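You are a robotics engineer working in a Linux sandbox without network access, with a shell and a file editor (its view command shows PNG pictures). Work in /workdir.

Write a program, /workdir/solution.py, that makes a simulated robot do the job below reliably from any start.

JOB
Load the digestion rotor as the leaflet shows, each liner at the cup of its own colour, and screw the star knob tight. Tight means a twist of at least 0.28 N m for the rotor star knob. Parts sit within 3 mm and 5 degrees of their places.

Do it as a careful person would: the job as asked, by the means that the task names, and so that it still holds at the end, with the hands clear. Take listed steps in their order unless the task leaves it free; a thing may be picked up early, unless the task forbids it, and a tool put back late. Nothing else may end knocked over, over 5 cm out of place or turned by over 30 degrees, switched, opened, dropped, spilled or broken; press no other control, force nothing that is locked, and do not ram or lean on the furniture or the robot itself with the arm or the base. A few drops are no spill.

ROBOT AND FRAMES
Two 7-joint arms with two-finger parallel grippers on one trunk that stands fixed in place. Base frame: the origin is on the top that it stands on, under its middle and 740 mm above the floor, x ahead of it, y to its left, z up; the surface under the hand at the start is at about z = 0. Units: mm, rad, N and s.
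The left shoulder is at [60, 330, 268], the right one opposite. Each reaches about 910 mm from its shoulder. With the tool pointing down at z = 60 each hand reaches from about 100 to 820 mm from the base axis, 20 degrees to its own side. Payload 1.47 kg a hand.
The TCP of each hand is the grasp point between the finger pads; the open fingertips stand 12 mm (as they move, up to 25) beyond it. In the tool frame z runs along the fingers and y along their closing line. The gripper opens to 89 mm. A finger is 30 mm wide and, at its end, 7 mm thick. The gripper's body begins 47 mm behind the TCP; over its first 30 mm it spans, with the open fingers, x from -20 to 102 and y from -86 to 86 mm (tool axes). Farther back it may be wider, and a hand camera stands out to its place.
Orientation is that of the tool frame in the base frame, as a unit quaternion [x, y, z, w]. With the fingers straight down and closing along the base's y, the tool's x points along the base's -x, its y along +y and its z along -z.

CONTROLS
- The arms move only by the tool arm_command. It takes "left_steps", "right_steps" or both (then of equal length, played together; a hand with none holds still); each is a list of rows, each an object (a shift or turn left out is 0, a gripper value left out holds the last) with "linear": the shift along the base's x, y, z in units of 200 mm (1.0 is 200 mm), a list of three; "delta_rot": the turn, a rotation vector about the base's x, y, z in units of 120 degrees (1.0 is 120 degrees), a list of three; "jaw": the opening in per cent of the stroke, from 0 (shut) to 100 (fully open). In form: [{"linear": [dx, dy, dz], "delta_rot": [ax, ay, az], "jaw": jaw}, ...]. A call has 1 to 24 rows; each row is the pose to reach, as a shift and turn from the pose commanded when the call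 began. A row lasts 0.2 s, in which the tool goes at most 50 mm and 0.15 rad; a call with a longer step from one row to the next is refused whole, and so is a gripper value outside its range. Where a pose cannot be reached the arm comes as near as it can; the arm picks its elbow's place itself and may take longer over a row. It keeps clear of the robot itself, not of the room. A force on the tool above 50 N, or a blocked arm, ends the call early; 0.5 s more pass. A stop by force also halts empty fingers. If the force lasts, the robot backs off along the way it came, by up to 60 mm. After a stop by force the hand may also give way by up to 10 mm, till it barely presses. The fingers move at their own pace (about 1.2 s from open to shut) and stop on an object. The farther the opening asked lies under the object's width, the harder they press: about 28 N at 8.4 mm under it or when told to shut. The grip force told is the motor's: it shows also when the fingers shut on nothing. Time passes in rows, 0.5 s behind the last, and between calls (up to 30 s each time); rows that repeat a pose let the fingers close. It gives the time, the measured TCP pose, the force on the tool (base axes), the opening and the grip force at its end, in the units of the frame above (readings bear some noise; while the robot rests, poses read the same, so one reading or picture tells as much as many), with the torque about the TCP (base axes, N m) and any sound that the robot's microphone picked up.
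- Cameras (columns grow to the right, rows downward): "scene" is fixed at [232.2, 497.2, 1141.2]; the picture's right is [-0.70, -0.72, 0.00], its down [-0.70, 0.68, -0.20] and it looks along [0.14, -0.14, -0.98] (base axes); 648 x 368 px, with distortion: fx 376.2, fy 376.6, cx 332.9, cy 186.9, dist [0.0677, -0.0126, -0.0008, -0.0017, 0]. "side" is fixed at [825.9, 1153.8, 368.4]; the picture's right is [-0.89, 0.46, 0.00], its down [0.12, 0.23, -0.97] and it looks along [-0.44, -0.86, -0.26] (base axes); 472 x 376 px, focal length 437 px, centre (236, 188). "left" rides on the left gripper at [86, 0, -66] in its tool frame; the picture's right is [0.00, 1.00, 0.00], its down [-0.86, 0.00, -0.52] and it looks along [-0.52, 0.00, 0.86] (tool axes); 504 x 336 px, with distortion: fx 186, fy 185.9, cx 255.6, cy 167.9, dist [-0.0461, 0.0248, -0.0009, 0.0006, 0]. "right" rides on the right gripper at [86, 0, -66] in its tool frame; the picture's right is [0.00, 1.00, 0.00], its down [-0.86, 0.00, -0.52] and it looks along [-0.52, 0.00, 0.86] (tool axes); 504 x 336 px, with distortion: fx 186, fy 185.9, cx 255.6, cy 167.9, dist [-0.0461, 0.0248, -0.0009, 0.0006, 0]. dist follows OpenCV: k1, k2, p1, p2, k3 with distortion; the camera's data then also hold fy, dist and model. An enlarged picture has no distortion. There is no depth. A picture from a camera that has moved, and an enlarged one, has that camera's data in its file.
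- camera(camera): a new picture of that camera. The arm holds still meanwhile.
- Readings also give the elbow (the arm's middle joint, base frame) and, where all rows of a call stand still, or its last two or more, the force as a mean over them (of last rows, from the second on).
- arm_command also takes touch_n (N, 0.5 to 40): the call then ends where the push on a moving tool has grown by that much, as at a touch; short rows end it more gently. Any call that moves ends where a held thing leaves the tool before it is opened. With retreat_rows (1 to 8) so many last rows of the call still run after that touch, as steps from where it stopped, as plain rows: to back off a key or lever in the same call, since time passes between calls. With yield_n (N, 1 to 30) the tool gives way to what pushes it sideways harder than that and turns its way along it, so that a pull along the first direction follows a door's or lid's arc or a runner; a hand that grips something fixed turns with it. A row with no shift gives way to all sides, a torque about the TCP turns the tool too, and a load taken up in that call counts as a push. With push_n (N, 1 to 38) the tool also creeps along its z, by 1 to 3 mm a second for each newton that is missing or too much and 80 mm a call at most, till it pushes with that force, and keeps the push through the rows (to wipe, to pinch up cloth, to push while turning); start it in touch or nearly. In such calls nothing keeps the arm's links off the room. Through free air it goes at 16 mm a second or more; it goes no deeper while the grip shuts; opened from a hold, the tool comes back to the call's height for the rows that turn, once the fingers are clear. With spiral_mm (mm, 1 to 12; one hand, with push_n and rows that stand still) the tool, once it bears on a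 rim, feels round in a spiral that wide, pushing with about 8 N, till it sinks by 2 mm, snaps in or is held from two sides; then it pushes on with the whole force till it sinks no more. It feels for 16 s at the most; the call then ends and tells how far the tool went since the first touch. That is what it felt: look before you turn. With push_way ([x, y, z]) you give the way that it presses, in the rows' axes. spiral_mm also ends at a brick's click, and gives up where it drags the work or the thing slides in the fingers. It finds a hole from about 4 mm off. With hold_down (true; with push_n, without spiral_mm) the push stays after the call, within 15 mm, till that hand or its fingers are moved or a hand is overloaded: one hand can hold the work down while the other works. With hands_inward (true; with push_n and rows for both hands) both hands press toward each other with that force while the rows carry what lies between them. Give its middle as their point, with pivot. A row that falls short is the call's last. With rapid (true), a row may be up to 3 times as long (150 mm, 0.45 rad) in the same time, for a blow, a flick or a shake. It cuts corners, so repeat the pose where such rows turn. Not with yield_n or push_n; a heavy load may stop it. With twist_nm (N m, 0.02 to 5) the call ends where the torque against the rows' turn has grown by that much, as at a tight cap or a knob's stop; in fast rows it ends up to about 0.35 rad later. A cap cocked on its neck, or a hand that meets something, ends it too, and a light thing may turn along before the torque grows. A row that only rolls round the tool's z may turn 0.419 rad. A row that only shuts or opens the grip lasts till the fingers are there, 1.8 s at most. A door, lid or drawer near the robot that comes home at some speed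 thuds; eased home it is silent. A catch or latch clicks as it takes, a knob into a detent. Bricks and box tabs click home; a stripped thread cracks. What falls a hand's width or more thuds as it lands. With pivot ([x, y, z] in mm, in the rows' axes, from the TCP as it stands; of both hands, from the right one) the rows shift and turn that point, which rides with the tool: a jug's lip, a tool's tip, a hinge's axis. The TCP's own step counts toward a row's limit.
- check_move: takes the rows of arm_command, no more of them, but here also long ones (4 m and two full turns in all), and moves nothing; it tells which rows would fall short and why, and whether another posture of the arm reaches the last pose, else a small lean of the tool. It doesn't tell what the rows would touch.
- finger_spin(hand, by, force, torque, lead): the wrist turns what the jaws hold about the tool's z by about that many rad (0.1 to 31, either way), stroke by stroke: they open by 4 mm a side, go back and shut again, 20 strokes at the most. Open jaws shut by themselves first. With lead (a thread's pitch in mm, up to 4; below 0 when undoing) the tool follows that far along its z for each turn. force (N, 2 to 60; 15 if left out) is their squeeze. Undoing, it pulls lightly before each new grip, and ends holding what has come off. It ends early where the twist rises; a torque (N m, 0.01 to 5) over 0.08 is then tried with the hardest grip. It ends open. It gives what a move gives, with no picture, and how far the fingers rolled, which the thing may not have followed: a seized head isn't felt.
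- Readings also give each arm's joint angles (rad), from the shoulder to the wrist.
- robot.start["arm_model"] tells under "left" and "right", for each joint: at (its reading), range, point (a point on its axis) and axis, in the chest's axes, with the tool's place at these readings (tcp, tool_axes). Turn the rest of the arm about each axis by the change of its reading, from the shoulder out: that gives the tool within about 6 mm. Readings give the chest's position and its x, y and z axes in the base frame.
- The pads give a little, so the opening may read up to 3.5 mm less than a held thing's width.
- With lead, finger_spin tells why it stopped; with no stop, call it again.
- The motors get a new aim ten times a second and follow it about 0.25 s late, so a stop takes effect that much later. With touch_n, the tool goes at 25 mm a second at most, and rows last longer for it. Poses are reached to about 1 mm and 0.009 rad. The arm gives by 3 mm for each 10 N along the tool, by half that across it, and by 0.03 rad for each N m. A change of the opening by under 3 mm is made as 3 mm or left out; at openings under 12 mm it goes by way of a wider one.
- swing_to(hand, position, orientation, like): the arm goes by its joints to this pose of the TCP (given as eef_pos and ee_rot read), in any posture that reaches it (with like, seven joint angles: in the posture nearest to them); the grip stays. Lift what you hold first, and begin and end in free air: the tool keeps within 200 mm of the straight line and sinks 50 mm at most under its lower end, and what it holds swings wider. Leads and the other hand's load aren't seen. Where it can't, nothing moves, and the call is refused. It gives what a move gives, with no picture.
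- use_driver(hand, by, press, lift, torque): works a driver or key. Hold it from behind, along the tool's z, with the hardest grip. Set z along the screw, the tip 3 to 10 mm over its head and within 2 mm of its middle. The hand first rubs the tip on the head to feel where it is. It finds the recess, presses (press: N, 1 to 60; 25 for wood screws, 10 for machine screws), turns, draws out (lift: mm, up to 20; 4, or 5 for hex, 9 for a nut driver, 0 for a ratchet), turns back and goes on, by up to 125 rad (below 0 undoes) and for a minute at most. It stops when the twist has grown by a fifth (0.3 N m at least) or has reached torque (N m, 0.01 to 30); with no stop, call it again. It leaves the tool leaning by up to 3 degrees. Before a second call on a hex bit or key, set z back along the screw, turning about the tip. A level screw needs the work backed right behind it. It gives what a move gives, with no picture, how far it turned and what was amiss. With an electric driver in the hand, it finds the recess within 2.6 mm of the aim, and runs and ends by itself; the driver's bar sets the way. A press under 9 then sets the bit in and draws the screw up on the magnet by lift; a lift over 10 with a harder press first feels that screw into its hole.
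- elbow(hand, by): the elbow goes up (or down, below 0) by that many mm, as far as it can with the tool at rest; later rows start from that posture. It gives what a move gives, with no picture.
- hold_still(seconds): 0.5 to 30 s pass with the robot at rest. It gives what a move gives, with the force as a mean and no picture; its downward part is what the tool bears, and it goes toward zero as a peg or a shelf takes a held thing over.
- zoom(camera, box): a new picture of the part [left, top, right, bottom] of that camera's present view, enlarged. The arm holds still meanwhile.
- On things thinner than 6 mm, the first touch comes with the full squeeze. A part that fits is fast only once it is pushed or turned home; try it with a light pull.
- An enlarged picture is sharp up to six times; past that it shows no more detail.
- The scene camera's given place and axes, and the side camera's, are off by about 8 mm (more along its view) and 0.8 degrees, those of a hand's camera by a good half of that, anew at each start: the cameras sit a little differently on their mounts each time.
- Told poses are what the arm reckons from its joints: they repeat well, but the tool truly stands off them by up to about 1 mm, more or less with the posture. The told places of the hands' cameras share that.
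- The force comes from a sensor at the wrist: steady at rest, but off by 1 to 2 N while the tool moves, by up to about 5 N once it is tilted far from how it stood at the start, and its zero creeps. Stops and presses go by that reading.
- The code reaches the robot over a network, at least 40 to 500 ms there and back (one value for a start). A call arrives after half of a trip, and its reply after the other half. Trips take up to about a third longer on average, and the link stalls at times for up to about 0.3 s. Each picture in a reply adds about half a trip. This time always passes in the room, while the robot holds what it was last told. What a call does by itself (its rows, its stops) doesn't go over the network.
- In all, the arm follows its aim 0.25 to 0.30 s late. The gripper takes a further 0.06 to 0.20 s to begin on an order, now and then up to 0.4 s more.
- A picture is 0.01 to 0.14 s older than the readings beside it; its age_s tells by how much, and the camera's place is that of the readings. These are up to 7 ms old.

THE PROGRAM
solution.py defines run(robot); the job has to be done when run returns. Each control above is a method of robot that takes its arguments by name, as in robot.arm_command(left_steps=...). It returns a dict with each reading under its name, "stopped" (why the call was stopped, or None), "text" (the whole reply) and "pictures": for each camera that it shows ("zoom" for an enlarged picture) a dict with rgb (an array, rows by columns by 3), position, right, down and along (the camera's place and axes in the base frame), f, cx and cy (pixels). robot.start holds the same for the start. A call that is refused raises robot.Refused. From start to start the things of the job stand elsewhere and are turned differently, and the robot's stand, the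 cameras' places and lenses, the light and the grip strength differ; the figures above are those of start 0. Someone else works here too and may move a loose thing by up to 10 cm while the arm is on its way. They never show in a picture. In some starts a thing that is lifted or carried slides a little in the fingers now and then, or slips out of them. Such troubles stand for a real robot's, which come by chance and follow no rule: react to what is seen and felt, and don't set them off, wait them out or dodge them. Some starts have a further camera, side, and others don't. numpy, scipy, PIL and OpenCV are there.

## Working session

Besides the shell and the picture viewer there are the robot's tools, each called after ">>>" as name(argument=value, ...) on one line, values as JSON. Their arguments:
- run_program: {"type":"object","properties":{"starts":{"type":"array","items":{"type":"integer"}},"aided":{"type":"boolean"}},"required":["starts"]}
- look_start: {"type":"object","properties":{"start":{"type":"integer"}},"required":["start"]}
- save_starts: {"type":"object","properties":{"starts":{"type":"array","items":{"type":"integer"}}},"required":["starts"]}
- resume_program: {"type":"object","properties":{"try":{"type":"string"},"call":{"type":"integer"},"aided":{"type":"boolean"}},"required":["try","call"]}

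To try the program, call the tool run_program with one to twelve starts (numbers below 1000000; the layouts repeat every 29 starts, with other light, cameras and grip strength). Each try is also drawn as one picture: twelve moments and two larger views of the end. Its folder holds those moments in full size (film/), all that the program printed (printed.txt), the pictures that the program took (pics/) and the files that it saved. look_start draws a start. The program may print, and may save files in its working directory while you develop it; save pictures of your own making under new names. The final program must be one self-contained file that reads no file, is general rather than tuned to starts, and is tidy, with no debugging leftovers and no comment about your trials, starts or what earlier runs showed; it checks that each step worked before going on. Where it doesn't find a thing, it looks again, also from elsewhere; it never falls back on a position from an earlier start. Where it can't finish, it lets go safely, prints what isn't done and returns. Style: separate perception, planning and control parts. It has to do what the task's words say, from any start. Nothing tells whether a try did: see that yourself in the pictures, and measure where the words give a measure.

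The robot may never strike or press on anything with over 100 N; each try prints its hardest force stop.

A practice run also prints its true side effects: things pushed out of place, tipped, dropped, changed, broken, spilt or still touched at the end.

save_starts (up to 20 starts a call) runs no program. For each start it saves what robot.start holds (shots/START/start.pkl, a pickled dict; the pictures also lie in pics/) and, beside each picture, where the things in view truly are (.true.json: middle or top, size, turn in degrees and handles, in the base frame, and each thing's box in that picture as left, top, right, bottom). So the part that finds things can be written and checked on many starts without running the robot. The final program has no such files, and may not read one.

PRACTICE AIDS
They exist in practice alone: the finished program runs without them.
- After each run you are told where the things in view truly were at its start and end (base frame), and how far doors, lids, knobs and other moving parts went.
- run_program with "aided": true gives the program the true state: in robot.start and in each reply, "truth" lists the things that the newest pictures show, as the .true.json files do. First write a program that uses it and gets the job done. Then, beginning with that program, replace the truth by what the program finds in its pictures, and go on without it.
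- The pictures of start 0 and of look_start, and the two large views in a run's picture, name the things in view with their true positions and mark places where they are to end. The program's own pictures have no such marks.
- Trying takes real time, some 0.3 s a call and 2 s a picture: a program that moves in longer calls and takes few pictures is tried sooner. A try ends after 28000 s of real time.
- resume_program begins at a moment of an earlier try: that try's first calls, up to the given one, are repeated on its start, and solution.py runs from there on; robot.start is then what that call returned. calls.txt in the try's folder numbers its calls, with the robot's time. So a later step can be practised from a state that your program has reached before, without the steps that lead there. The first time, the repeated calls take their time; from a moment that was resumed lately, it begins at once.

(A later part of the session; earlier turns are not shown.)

```bash
cd /workdir && sed -n 425,530p runs/059_start238/log.txt | grep -n "pic \|found\|held\|confirm\|review" | paste -sd' ' | sed 's/[0-9]*:[0-9]*    pic /#/g' | cut -c1-3500; sed -n 1,500p src/c_outline.py
```

```text
#91 2:383 found lid [321.57 120.24  16.62] 144.39 0.56 None True True 0.00 #92 5:384 found lid [325.22 116.38  16.13] 163.90 0.53 None True True 0.00 #93 8:385 found lid [456.73 -62.87  14.  ] 0.00 0.90 None True False  #94 11:386 found lid [315.19 168.8   16.57] 141.72 0.09 None True True 0.00 #95 #96 16:390 found lid [322.89 119.85  16.54] 140.89 0.75 None True True 0.00 22:394 review fallen lid [323.04 119.83  16.84] [ 0.15 -0.01  0.3 ] 140.63 0.73 #97 25:398 confirm lid 0.51 [ 1.43 -2.06 -0.04] 1.00 #98 28:403 held 0.60 shift [ 1.34 -0.43  6.98] turn [  0.82 -15.97   0.03] gap 35.50 #99 32:405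 held 0.61 shift [ 1.88 -0.19  7.21] turn [  0.88 -16.11   0.04] gap 35.50 #100 36:408 held 0.61 shift [-0.09 -0.26  0.03] turn [ 0.   -0.06  0.  ] gap 35.50 #101 40:410 held 0.69 shift [ 0.07 -1.43 -0.02] turn [-0.    0.06 -0.01] gap 35.50 #102 #103 #104 48:419 found lid [323.24 118.79  16.62] 150.04 0.54 None True True 0.00 #105 51:420 found lid [325.22 118.66  16.62] 150.05 0.47 None True True 0.00 #106 54:421 found lid [457.36 -62.75  14.  ] 0.00 0.89 None True False  #107 57:422 found lid [319.65 167.31  16.39] 137.19 0.08 None True True 0.00 #108 #109 62:426 found lid [323.7 119.1  16.6] 143.01 0.75 None True True 0.00 68:430 review fallen lid [324.27 117.93  18.33] [ 0.57 -1.17  1.73] 143.11 0.74 #110 71:434 confirm lid 0.47 [ 1.93 -1.73  0.23] 1.00 #111 74:439 held 0.77 shift [ 2.08 -0.81  9.96] turn [ -0.52 -20.86   0.28] gap 35.20 #112 78:441 held 0.83 shift [-0.25 -0.1  -0.  ] turn [-0.    0.12 -0.01] gap 35.20 #113 #114 #115 86:450 found lid [328.3  115.27  14.  ] 180.00 0.44 None True True 0.00 #116 89:451 found lid [326.76 122.66  16.64] 146.59 0.43 None True True 0.00 #117 92:452 found lid [324.81 157.36  16.58] 152.21 0.06 None True True 0.00 #118 95:453 found lid [457.1  -62.74  14.  ] 0.00 0.90 None True False  #119 #120 100:457 found lid [327.62 119.55  16.63] 149.19 0.74 None True True 0.00 106:461 review fallen lid [328.11 118.27  19.48] [ 0.49 -1.27  2.85] 148.52 0.74

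# ---- Outlines, and their fit to a picture ---------------------------------------------

def uprights(feet, bottom, top, count):
    """Points and tangents along upright lines."""
    points = (feet[:, None] + np.linspace(bottom, top, count)[:, None] * UP).reshape(-1, 3)
    return points, np.tile(UP, (len(points), 1))


def flanks(radius, bottom, top, count, eye):
    """Points and tangents along the two silhouette lines of an upright cylinder."""
    aside = np.arccos(min(radius / max(np.hypot(eye[0], eye[1]), 1e-6), 1.0))
    return uprights(radius * toward(heading(eye) + np.array([aside, -aside])), bottom, top, count)


def lobes(radius, depth, z, count):
    """Points and tangents round a five-lobed outline."""
    angles = np.arange(count) * 2 * np.pi / count
    radii = (radius + depth * np.cos(5 * angles))[:, None]
    tangents = radii * toward(angles + np.pi / 2) - 5 * depth * np.sin(5 * angles)[:, None] * toward(angles)
    return radii * toward(angles) + z * UP, tangents / np.linalg.norm(tangents, axis=1, keepdims=True)


RIMS = {SLEEVE: ((20.0, 84, 50), (17.5, 84, 50), (20.0, 0, 36), (17.5, 0, 36)),   # radius, height, points
        LINER: ((16.0, 104, 46), (13.6, 104, 46), (16.0, 100.4, 24), (16.0, 85.4, 30), (15.6, 0, 36)),
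        LID: ((17.6, 13, 50), (18.0, 8.5, 40), (9.0, 13, 32), (7.5, 28, 26), (11.3, 0, 36), (12.6, 8, 20))}
FLANKS = {SLEEVE: ((20.0, 4, 80),),   # radius, bottom, top
          LINER: ((16.0, 6, 99),),
          LID: ((9.0, 14, 25), (12.6, 2.5, 7), (18.0, 9, 12))}


def edges_of(kind, eye):
    """The edges of a thing in its own frame, hidden ones included, for a camera at `eye`."""
    quarters = np.arange(4) * np.pi / 2

    def endwise(z):
        return abs(unit(eye - z * UP)[2])

    if kind in RIMS:
        spacing = (1.5 if kind is LID else 3.0) * (1 + 1.3 * endwise(kind.height / 2) ** 2)
        rims = [arc(radius, z, int(count * min(0.15 + 1.6 * endwise(z), 0.35 + 0.65 * endwise(z))))
                for radius, z, count in RIMS[kind]]
        return rims + [flanks(radius, bottom, top, int((top - bottom) / spacing) + 2, eye)
                       for radius, bottom, top in FLANKS[kind]]
    if kind is CROSS:
        rings = [(angle, CUP_CIRCLE * toward(angle)) for angle in quarters]
        return ([arc(24.0, 30, 48), arc(5.4, 30, 24)] + [arc(9.7, 10, 16, centre) for _, centre in rings]
                + [arc(19.0, 10, 20, centre, angle, 4.6) for angle, centre in rings])
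    if kind is KNOB:
        if unit(eye)[2] > 0.5:
            return [lobes(20.2, 1.7, 21.3, 80), lobes(4.9, 0.4, 21.3, 25)]
        dense, star = 0.4 + 0.6 * endwise(14), lobes(20.2, 1.7, 0, 80)[0]
        aside = wrap(heading(star - eye) - heading(-eye))
        rims = [lobes(20.2, 1.7, z, int(80 * dense)) for z in (8.1, 21.3)]
        rims += [arc(radius, 0, int(3 * radius * dense)) for radius in (6.0, 10.0)]
        sides = [uprights(star[[aside.argmin(), aside.argmax()]], 9, 20, 9), flanks(10.0, 1, 6, 4, eye)]
        return rims + sides * int(endwise(14) < 0.9)
    cups = [(centre, heading(eye - centre)) for centre in CUP_CIRCLE * toward(quarters)]
    return ([arc(PLATE_RADIUS, PLATE_TOP, 60), arc(PLATE_RADIUS, 0, 20, middle=heading(eye), span=2.0),
             arc(SPINDLE_TIP, SPINDLE_TOP, 24)]
            + [arc(CUP_OUTER, PLATE_TOP, 16, centre, facing, 2.6) for centre, facing in cups]
            + [arc(CUP_OUTER, CUP_TOP, 24, centre, facing + np.pi, 3.5) for centre, facing in cups]
            + [arc(CUP_INNER, CUP_TOP, 24, centre, facing, 3.5) for centre, facing in cups])


def hidden(points, eye, things, shrink=0.8):
    """Which points lie behind one of the things, seen from `eye`."""
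    blocked = np.zeros(len(points), bool)
    for thing in things:
        back = thing.pose.inverse()
        start = back.place(points)
        ray = back.place(eye) - start
        rise = np.where(np.abs(ray[:, 2]) < 1e-6, 1e-6, ray[:, 2])
        for x, y, radius, bottom, top in thing.kind.solids:
            ends = (np.array([[bottom + shrink], [top - shrink]]) - start[:, 2]) / rise
            first, last = np.maximum(ends.min(0), 0), np.minimum(ends.max(0), 1)
            offset = start[:, :2] - [x, y]
            nearest = np.clip(-(offset * ray[:, :2]).sum(1) / ((ray[:, :2] ** 2).sum(1) + 1e-9), first, last)
            off_axis = np.linalg.norm(offset + nearest[:, None] * ray[:, :2], axis=1)
            blocked |= (first < last) & (off_axis < radius - shrink)
    return blocked


def outline(picture, thing, others):
    """The edge points and tangents of a thing that the camera can see, in the thing's frame."""
    eye = picture.pose.p
    points, tangents = map(np.vstack, zip(*edges_of(thing.kind, thing.pose.inverse().place(eye))))
    visible = ~hidden(thing.pose.place(points), eye, [thing, *others])
    return points[visible], tangents[visible]


def edge_normals(picture, pose, points, tangents):
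    pixels = picture.project(pose.place(points))
    along = picture.project(pose.place(points + 0.2 * tangents)) - pixels
    along /= np.linalg.norm(along, axis=1, keepdims=True) + 1e-9
    return pixels, np.column_stack([-along[:, 1], along[:, 0]])


def edge_scores(picture, pose, points, tangents, shifts, step):
    """How well the picture's edges follow the given ones, up to 1, for each shift of these."""
    _, normals = edge_normals(picture, pose, points, tangents)
    doubled = np.column_stack([normals[:, 0] ** 2 - normals[:, 1] ** 2, 2 * normals[:, 0] * normals[:, 1]])
    directions = picture.edge_directions(0.5 * step * picture.scale(pose.place(points.mean(0))))
    found = sample(directions, picture.project(pose.place(points)[None] + shifts[:, None]))
    return (found * doubled).sum(2).mean(1)


def outline_scores(picture, thing, others, shifts, step):
    points, tangents = outline(picture, thing, others)
    if len(points) < 20:
        return np.zeros(len(shifts))
    return edge_scores(picture, thing.pose, points, tangents, shifts, step)


def slide_to_fit(picture, thing, others, reach, step, turns=(np.eye(3),), axes=np.eye(3)[:2]):
    """The best place of a thing among shifts along two axes and turns about its middle."""
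    steps = np.arange(-round(reach / step), round(reach / step) + 1) * step
    shifts = np.array(list(itertools.product(steps, steps))) @ axes
    best = replace(thing, score=-1.0)
    for turned in map(thing.turned, turns):
        scores = outline_scores(picture, turned, others, shifts, step)
        if scores.max() > best.score:
            best = replace(turned.shifted(shifts[scores.argmax()]), score=float(scores.max()))
    return best


def settle(picture, thing, others, reach, any_yaw=False):
    """The place of a thing with known height and tilt to about half a mm, from a guess within `reach`."""
    yaws = np.arange(0, thing.kind.period, 0.08) if any_yaw else np.linspace(-0.1, 0.1, 5)
    for step in (3.0, 1.5, 0.5)[int(reach < 10):]:
        turns = [turn(yaw) for yaw in (yaws if thing.kind.period or thing.toppled else [0])]
        thing = slide_to_fit(picture, thing, others, reach, step, turns)
        reach, yaws = step, np.linspace(-0.06, 0.06, 7)
    return thing


def settle_at_any_depth(picture, thing, others, reach, depth):
    """Like settle, for a camera whose distance from the thing is in doubt by `depth`."""
    ray = unit(thing.pose.p - picture.pose.p)
    return best_scoring(settle(picture, thing.shifted(shift * ray), others, reach)
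                        for shift in np.arange(-depth, depth + 1, 3.0))


def nearest_edges(picture, thing, others, width):
    """Outline points, each with the strongest edge within `width` mm of it, its normal, and pixels per mm."""
    points, tangents = outline(picture, thing, others)
    pixels, normals = edge_normals(picture, thing.pose, points, tangents)
    scale = picture.scale(thing.middle)
    half = max(round(width * scale), 2) + 1
    across = np.arange(-half, half + 0.1, 0.5)
    profiles = sample(picture.smooth(0.8), pixels[:, None] + across[None, :, None] * normals[:, None])
    slopes = np.linalg.norm(profiles[:, 2:] - profiles[:, :-2], axis=2)
    peak, rows = slopes[:, 1:-1].argmax(1) + 1, np.arange(len(points))
    before, at, after = slopes[rows, peak - 1], slopes[rows, peak], slopes[rows, peak + 1]
    offsets = across[peak + 1] + 0.25 * (before - after) / np.minimum(before - 2 * at + after, -1e-9)
    good = picture.inside(pixels, half + 1) & (at >= before) & (at >= after) & (at > 0.025)
    return points[good], (pixels + offsets[:, None] * normals)[good], normals[good], scale


def robust_solve(residuals, x, slack, softness, rounds):
    """Gauss-Newton steps on residuals in mm with outliers played down; x is drawn to 0 by its slack."""
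    for _ in range(rounds):
        r = residuals(x)
        if len(r) < 12:
            break
        jacobian = np.column_stack([(residuals(x + delta) - r) / 1e-4 for delta in 1e-4 * np.eye(len(x))])
        weights = 3.0 / (1 + (r / softness) ** 2)
        weighted = jacobian.T * weights
        x = x - np.linalg.solve(weighted @ jacobian + np.diag(slack ** -2), weighted @ r + x / slack ** 2)
    return x


ON_TABLE = np.array([1e-4, 1e-4, 0.3, 20.0, 20.0, 1e-3])   # how far a pose may turn and shift, in its own axes
STANDING = np.array([1e-4, 1e-4, 0.3, 20.0, 20.0, 0.5])
LEANING = np.array([0.02, 0.02, 0.3, 20.0, 20.0, 1.0])
UPRIGHT = np.array([1e-4, 1e-4, 0.3, 20.0, 20.0, 20.0])
SLIDING = np.array([0.01, 0.01, 0.1, 0.2, 20.0, 20.0])
HELD = np.array([0.03, 0.03, 0.3, 20.0, 20.0, 20.0])
FREE = np.array([0.3, 0.3, 0.3, 20.0, 20.0, 20.0])
MOUNT_SLACK = np.array([0.01, 0.01, 0.01, 5.0, 5.0, 10.0])
POSTURE_SLACK = 0.3


def nudged(pose, x):
    return pose @ Pose(x[3:6], spin(x[:3]))


def fit_pose(picture, thing, others, slack, frame=None):
    """The pose of a thing to a fraction of a pixel, from a guess within a mm.

    The slack is given in `frame`, or else in the thing's own.
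    """
    x, frame = np.zeros(6), frame or thing.pose
    within = frame.inverse() @ thing.pose
    slack = slack if thing.kind.period else slack * [1, 1, 1e-3, 1, 1, 1]
    for width in (1.2, 0.8, 0.5, 0.4):
        guess = replace(thing, pose=nudged(frame, x) @ within)
        points, edges, normals, scale = nearest_edges(picture, guess, others, width)

        def residuals(x):
            return ((picture.project((nudged(frame, x) @ within).place(points)) - edges) * normals).sum(1) / scale

        x = robust_solve(residuals, x, slack, max(width / 3, 0.4 / scale), 2)
    thing = replace(thing, pose=nudged(frame, x) @ within)
    return replace(thing, score=float(outline_scores(picture, thing, others, np.zeros((1, 3)), 0.5)[0]))


def fit_mount(sightings, first, riders):
    """Corrects a camera's mount from pictures of one standing thing, each with the thing as it appears in it.

    `riders` are the things on it, in its frame.
    Returns the thing where it truly stands, and the median misfit of its edges in mm.
    """
    pictures = [picture for picture, _ in sightings]
    mount = pictures[0].mount
    matches = [nearest_edges(picture, thing, carried(thing.pose, riders), 0.8) for picture, thing in sightings]
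    slack = np.concatenate([ON_TABLE, MOUNT_SLACK, np.full(3 * len(pictures), POSTURE_SLACK)])
    x = np.zeros(len(slack))

    def poses(x):
        mount[:] = x[6:12]
        return [nudged(first.pose, x).shifted(shift) for shift in x[12:].reshape(-1, 3)]

    def residuals(x):
        return np.concatenate([((picture.project(pose.place(points)) - edges) * normals).sum(1) / scale
                               for picture, pose, (points, edges, normals, scale) in zip(pictures, poses(x), matches)])

    for softness in (20.0, 2.0, 0.5):
        x = robust_solve(residuals, x, slack, softness, 2)
    for width in (0.8, 0.5):
        matches = [nearest_edges(picture, replace(first, pose=pose), carried(pose, riders), width)
                   for picture, pose in zip(pictures, poses(x))]
        x = robust_solve(residuals, x, slack, width / 3, 2)
    misfit = float(np.median(np.abs(residuals(x))))
    return replace(first, pose=nudged(first.pose, x)), misfit


def find_loaded_rotor(picture, rotor, riders, colours):
    """The rotor with these things on it, which may have been shifted and turned since it was last seen."""
    found = settle(picture, rotor, carried(rotor.pose, riders), 15.0)
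    if found.score > 0.45:
        return found
    found = best_scoring([found, settle(picture, rotor, carried(rotor.pose, riders), 120.0, any_yaw=True)])
    votes = np.zeros(4)
    for cup, centre in enumerate(CUP_CIRCLE * toward(np.arange(4) * np.pi / 2)):
        points = found.pose.place(arc((CUP_OUTER + CUP_INNER) / 2, CUP_TOP, 36, centre)[0])
        points = points[~hidden(points, picture.pose.p, carried(found.pose, riders))]
        hue, saturation = hue_and_saturation(sample(picture.rgb, picture.project(np.vstack([points, found.top]))))
        for colour in hue_gaps(hue[saturation > 0.4]).argmin(1):
            votes[(cup - colours.index(list(HUES)[colour])) % 4] += 1
    return replace(found, pose=found.pose @ Pose.standing(0, 0, yaw=votes.argmax() * np.pi / 2))


def find_held(picture, part, tool, others):
    """A held part. It may have slid down between the pads since it was last seen or, more seldom, have turned there."""
    closing = tool.R[:, 1]
    sideways = unit(np.cross(closing, UP))
    pads = Pose(tool.p, np.column_stack([sideways, closing, np.cross(sideways, closing)]))
    expected = max(len(outline(picture, part, others)[0]), 1)

    def slid(part, reach, step):
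        drops, sides = np.arange(-reach, reach + 0.1, step), np.arange(-1.5, 1.6, step)
        shifts = np.array(list(itertools.product([0.0], sides, drops))) @ pads.R.T
        return part.shifted(shifts[outline_scores(picture, part, others, shifts, step).argmax()])

    def merit(found):
        """The score, marked down for a pose that shows fewer edges and so is easier to fit."""
        return 0.35 + (found.score - 0.35) * min(len(outline(picture, found, others)[0]) / expected, 1.0)

    best = fit_pose(picture, slid(part, 2.5, 0.5), others, SLIDING, pads)
    if best.score < 0.8:
        lower = [slid(slid(part.shifted(-drop * pads.R[:, 2]), 6.0, 1.5), 2.0, 0.5) for drop in (8, 20, 32)]
        best = max([best] + [fit_pose(picture, guess, others, SLIDING, pads) for guess in lower], key=merit)
    if best.score < 0.8:
        plane, twists = pads.R.T[[0, 2]], (-0.1, -0.05, 0.0, 0.05, 0.1) if part.kind is CROSS else (0.0,)
        turns = [spin(tilt * closing) @ turn(twist) for tilt in np.linspace(-0.32, 0.32, 13) for twist in twists]
        other = max((slide_to_fit(picture, part.shifted(-10 * UP), others, 18.0, 1.5, [turned], plane)
                     for turned in turns), key=merit)
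        other = max((slide_to_fit(picture, other, others, 2.5, 0.5, [spin(tilt * closing)], plane)
                     for tilt in np.linspace(-0.06, 0.06, 7)), key=merit)
        other = fit_pose(picture, other, others, HELD)
        if merit(other) > merit(best) + 0.07:
            best = other
    return best


def shown_share(picture, thing, others):
    """The share of a thing's outline that is in the picture and behind none of the others."""
    points = outline(picture, thing, others)[0]
    return picture.inside(picture.project(thing.pose.place(points))).sum() / max(len(outline(picture, thing, [])[0]), 1)


def see_through(picture, part, things):
    """How well edges of these things show where the part would hide them, up to 1; if they do, it isn't there."""
    shifts, best = table_grid((0, 0), 1.5, 0.5, 0.0).reshape(-1, 3), 0.0
    for thing in things:
        points, tangents = outline(picture, thing, [other for other in things if other is not thing])
        places = thing.pose.place(points)
        behind = hidden(places, picture.pose.p, [part]) & picture.inside(picture.project(places))
        if behind.sum() >= 16:
            best = max(best, edge_scores(picture, thing.pose, points[behind], tangents[behind], shifts, 0.5).max())
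    return best


# ---- Finding the loose parts ----------------------------------------------------------

DARK_MIDDLES = {  # each part shows a dark disc in a lighter ring: height, disc radius, ring radii, least contrast
    SLEEVE: (84, 15, 17.5, 21, 0.15), LINER: (104, 11, 13.5, 16.5, 0.1), LID: (19, 7, 12.5, 17, 0.2),
    KNOB: (18, 16, 26, 32, 0.25), CROSS: (8, 36, 78, 92, 0.1)}


def band_colour(picture, liner, others):
    """The colour of a liner's band, or None where the picture doesn't show it."""
    eye = picture.pose.p
    near = heading(liner.pose.inverse().place(eye))
    points = liner.pose.place(np.vstack([arc(16.0, z, 7, middle=near, span=1.2)[0] for z in (90, 93, 96)]))
    points = points[~hidden(points, eye, [liner, *others])]
    rgb = picture.colour(points) if len(points) > 10 else None
    if rgb is None:
        return None
    hue, saturation = hue_and_saturation(rgb)
    gaps = hue_gaps(hue)
    return list(HUES)[gaps.argmin()] if saturation > 0.38 and gaps.min() < 25 else None


SURFACES = {  # rings (radius, height) on a part, by their colour
    SLEEVE: {"brown": ((20, 8), (20, 30), (20, 54), (20, 76), (18.7, 0), (18.7, 84))},
    LINER: {"white": ((16, 8), (16, 30), (16, 54), (16, 78), (8, 0)), "band": ((16, 90), (16, 96))},
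    LID: {"white": ((15, 8), (15, 13), (18, 10.5), (12.5, 3), (7, 0)), "black": ((9, 19), (9, 24), (4, 28))},
    KNOB: {"black": ((14, 8), (14, 21), (19, 14)), "brass": ((8, 0), (10, 2.5)),
           "no brass": ((5, 21), (8, 21), (11, 21))},
    CROSS: {"blue": ((15, 30), (15, 0), (24, 20))}}


def surface_shares(picture, thing):
    """For each colour that a part turns to the camera, the share of that surface which shows it."""
    table = np.median(picture.rgb[::8, ::8].mean(2))
    shares = {}
    for name, rings in SURFACES[thing.kind].items():
        points = thing.pose.place(np.vstack([arc(radius, z, 16)[0] for radius, z in rings]))
        facing = distance_to(thing, points + 2.4 * unit(points - picture.pose.p)) < -1.1
        pixels = picture.project(points[facing & ~hidden(points, picture.pose.p, [thing])])
        if picture.inside(pixels).sum() > 3:
            rgb = sample(picture.rgb, pixels[picture.inside(pixels)])
            (hue, saturation), light = hue_and_saturation(rgb), rgb.mean(1) / table
            brass = (25 < hue) & (hue < 60) & (saturation > 0.35)
            right = {"brown": (12 < hue) & (hue < 44) & (saturation > 0.35),
                     "white": (saturation < 0.25) & (light > 0.85),
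                     "band": (hue_gaps(hue) < [14, 9, 25, 20]).any(1) & (saturation > 0.38),
                     "black": light < 0.65,
                     "blue": (170 < hue) & (hue < 250) & (saturation > 0.15) & (light < 0.9),
                     "brass": brass, "no brass": ~brass | (light < 0.5)}
            shares[name] = right[name].mean()
    return shares


def surface_match(picture, thing):
    """The share of a part's surface that has the right colour, for the colour that does worst."""
    return min(surface_shares(picture, thing).values(), default=0.0)


def coloured_like(picture, thing):
    """Whether a thing's surfaces have the colours of its kind."""
    def shade(radius, z):
        rgb = picture.colour(thing.pose.place(arc(radius, z, 24)[0]))
        return (np.nan,) * 3 if rgb is None else (*hue_and_saturation(rgb), rgb.mean() + 5)

    if thing.kind is KNOB and surface_shares(picture, thing).get("no brass", 1.0) < 0.9:
        return False   # its brass hub shows: it lies upside down
    if thing.toppled:
        return surface_match(picture, thing) > 0.5
    if thing.kind is SLEEVE:
        return any(12 < hue < 48 and saturation > 0.3 for hue, saturation, _ in (shade(18.7, 84), shade(15.0, 84)))
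    if thing.kind is LINER:
        _, saturation, light = shade(14.8, 104)
        return saturation < 0.33 and light > 1.1 * shade(10.5, 104)[2] and light > 0.85 * shade(24, 104)[2]
    if thing.kind is LID:
        _, saturation, light = shade(15.0, 13)
        return saturation < 0.33 and light > 1.5 * shade(4.0, 28)[2] and light > 0.8 * shade(26, 0)[2]
    if thing.kind is KNOB:
        _, saturation, light = shade(12.0, 21)
        return saturation < 0.35 and 1.35 * light < shade(33, 10)[2]
    hue, saturation, light = shade(15.0, 30)
    return 170 < hue < 250 and saturation > 0.1 and 1.15 * light < shade(85, 0)[2]


def find_parts(picture, kinds, centre, reach, others, could_stand):
    """Parts of these kinds that stand on the table round `centre`, best first."""
    step, found = 2.5, []
    light = picture.smooth(0.6 * picture.scale(np.array([centre[0], centre[1], 50.0]))).mean(2)
    for kind in kinds:
        height, disc, inner, outer, least = DARK_MIDDLES[kind]
        grid = table_grid(centre, reach + outer, step, height)
        pixels = picture.project(grid)
        contrast = cv2.filter2D(sample(light, np.clip(pixels, 0, picture.size - 1)), -1,
                                ring_kernel(step, (0, disc, -1.0), (inner, outer, 1.0)))
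        peaks = (contrast == cv2.dilate(contrast, np.ones((9, 9)))) & (contrast > least) & picture.inside(pixels, 4)
        spots, strengths = grid[peaks], contrast[peaks]
        plausible = could_stand(spots * [1, 1, 0]) & ~hidden(spots, picture.pose.p, others)
        plausible &= level_distance(spots, centre) <= reach
        for spot in spots[plausible][np.argsort(-strengths[plausible])][:25]:
            part = Thing(kind, Pose.standing(spot[0], spot[1]))
            part = settle(picture, part, others, {CROSS: 21.0, KNOB: 7.5}.get(kind, 4.5), any_yaw=True)
            if part.score > 0.2 and coloured_like(picture, part):
                found.append(part)
    found.sort(key=lambda part: -part.score)
    eye, distinct = picture.pose.p, []
    for part in found:
        if not hidden(part.pose.place([part.kind.height * 0.9 * UP]), eye, distinct, -3.0)[0]:
            distinct.append(replace(part, colour=band_colour(picture, part, others) if part.kind is LINER else None))
    return distinct


# ---- Finding parts that have fallen ---------------------------------------------------

RESTS = {  # how a part may lie on the table: tilt in degrees, height of its middle
    SLEEVE: ((90, 20), (90, 50)), LINER: ((90, 16), (90, 48)), LID: ((0, 26), (53, 17), (124, 14), (180, 14)),
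    KNOB: ((0, 22), (90, 19), (180, 11)), CROSS: ((0, 22), (15, 30))}
PERCHES = tuple(itertools.product(range(0, 181, 30), (40, 90, 140, 185)))   # and on the rotor
TILE = 80.0


def tilted_turns(kind, tilt, step):
    """Orientations with this tilt, between which no point of a part moves by more than a few steps."""
    angle = 2.5 * step / np.hypot(kind.height / 2, kind.radius)
    azimuths = np.linspace(0, 2 * np.pi, int(2 * np.pi * np.sin(tilt) / angle) + 1, endpoint=False)
    twists = np.arange(0, kind.period, angle) if kind is CROSS else [kind.period / 2]
    return [turn(azimuth) @ spin([0.0, tilt, 0.0]) @ turn(twist) for azimuth in azimuths for twist in twists]


def find_fallen(picture, kind, centre, reach, rests, could_lie):
    """Rough poses of a part that lies round `centre` in one of these ways, best first."""
    step = 2.7 if kind.small else 4.0
    shifts = table_grid((0, 0), TILE / 2 - step / 2, step, 0.0).reshape(-1, 3)
    tiles = table_grid(centre, TILE * (reach // TILE), TILE, 0.0).reshape(-1, 3)
    found = []
    for tile, (tilt, height) in itertools.product(tiles[level_distance(tiles, centre) <= reach], rests):
        middle = tile + height * UP
        free = shifts[picture.inside(picture.project(middle + shifts), 6) & could_lie(middle + shifts)]
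        if len(free) == 0 or kind is SLEEVE and tilt > 90 or kind is CROSS and tilt > 60:
            continue
        for R in tilted_turns(kind, np.radians(tilt), step):
            part = Thing(kind, Pose(middle - R @ (kind.height / 2 * UP), R))
            scores = outline_scores(picture, part, [], free, step)
            found.append(replace(part.shifted(free[scores.argmax()]), score=float(scores.max())))
    found.sort(key=lambda part: -part.score)
    found = [replace(part, score=part.score * surface_match(picture, part)) for part in found[:600]]
    hints = []
    for part in sorted(found, key=lambda part: -part.score):
        alike = [hint for hint in hints if np.linalg.norm(hint.middle - part.middle) < 25]
        if part.score > 0.17 and len(alike) < 2 and all(hint.pose.R[:, 2] @ part.pose.R[:, 2] < 0.85 for hint in alike):
            hints.append(part)
    return hints


def credit(part, others):
    """A part's score, less what it loses by reaching into the table or into other things."""
    skin = thing_skin(part)
    depth = max([4.0 - part.lowest] + [-distance_to(other, skin).min() for other in others])
    return part.score - 0.03 * max(depth - 7.0, 0.0)


def rested(part, eye):
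    """The part where it would look much the same from `eye`, but rest on the table."""
    off_square = wrap(part.pose.tilt, np.pi / 2)
    if abs(off_square) < 0.3:
        part = part.turned(spin(-off_square * toward(heading(part.pose.R[:, 2]) + np.pi / 2))).facing(UP)
    ray = part.middle - eye
    return part.shifted(-part.lowest * ray / ray[2])


def settle_fallen(picture, part, others, reach):
    """The pose of a part that may lie any way, on the table or on other things, from a rough guess."""
    eye, across = picture.pose.p, picture.pose.R.T[:2]
    for step in (4.0, 3.0, 2.0, 1.5, 1.0, 0.7)[int(part.kind.small):]:
        angle = 1.5 * step / part.ball[1]
        tilts = -angle, 0, angle
        twists = tilts if part.kind.period else (0,)
        turns = [spin(part.pose.R @ vector) for vector in itertools.product(tilts, tilts, twists)]
        guesses = [part.shifted(depth * unit(part.middle - eye)) for depth in (-5 * step, 0, 5 * step)]
        part = max((slide_to_fit(picture, guess, others, reach, step, turns, across) for guess in guesses),
                   key=lambda found: credit(found, others))
        reach = step
    free = fit_pose(picture, part, others, FREE)
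    lying = settle(picture, rested(free, eye), others, 4.5)
    part = lying if credit(lying, others) > credit(free, others) - 0.07 else free
    return replace(part.facing(UP), score=credit(part, others))


def find_again(picture, part, others, reach):
    """A part that doesn't stand on the table: as it was last seen if that still fits well, or else nearby."""
    same = fit_pose(picture, settle(picture, part, others, 3.0), others, HELD)
    same = replace(same, score=credit(same, others))
    return same if same.score > 0.65 else best_scoring([same, settle_fallen(picture, part, others, reach)])
```

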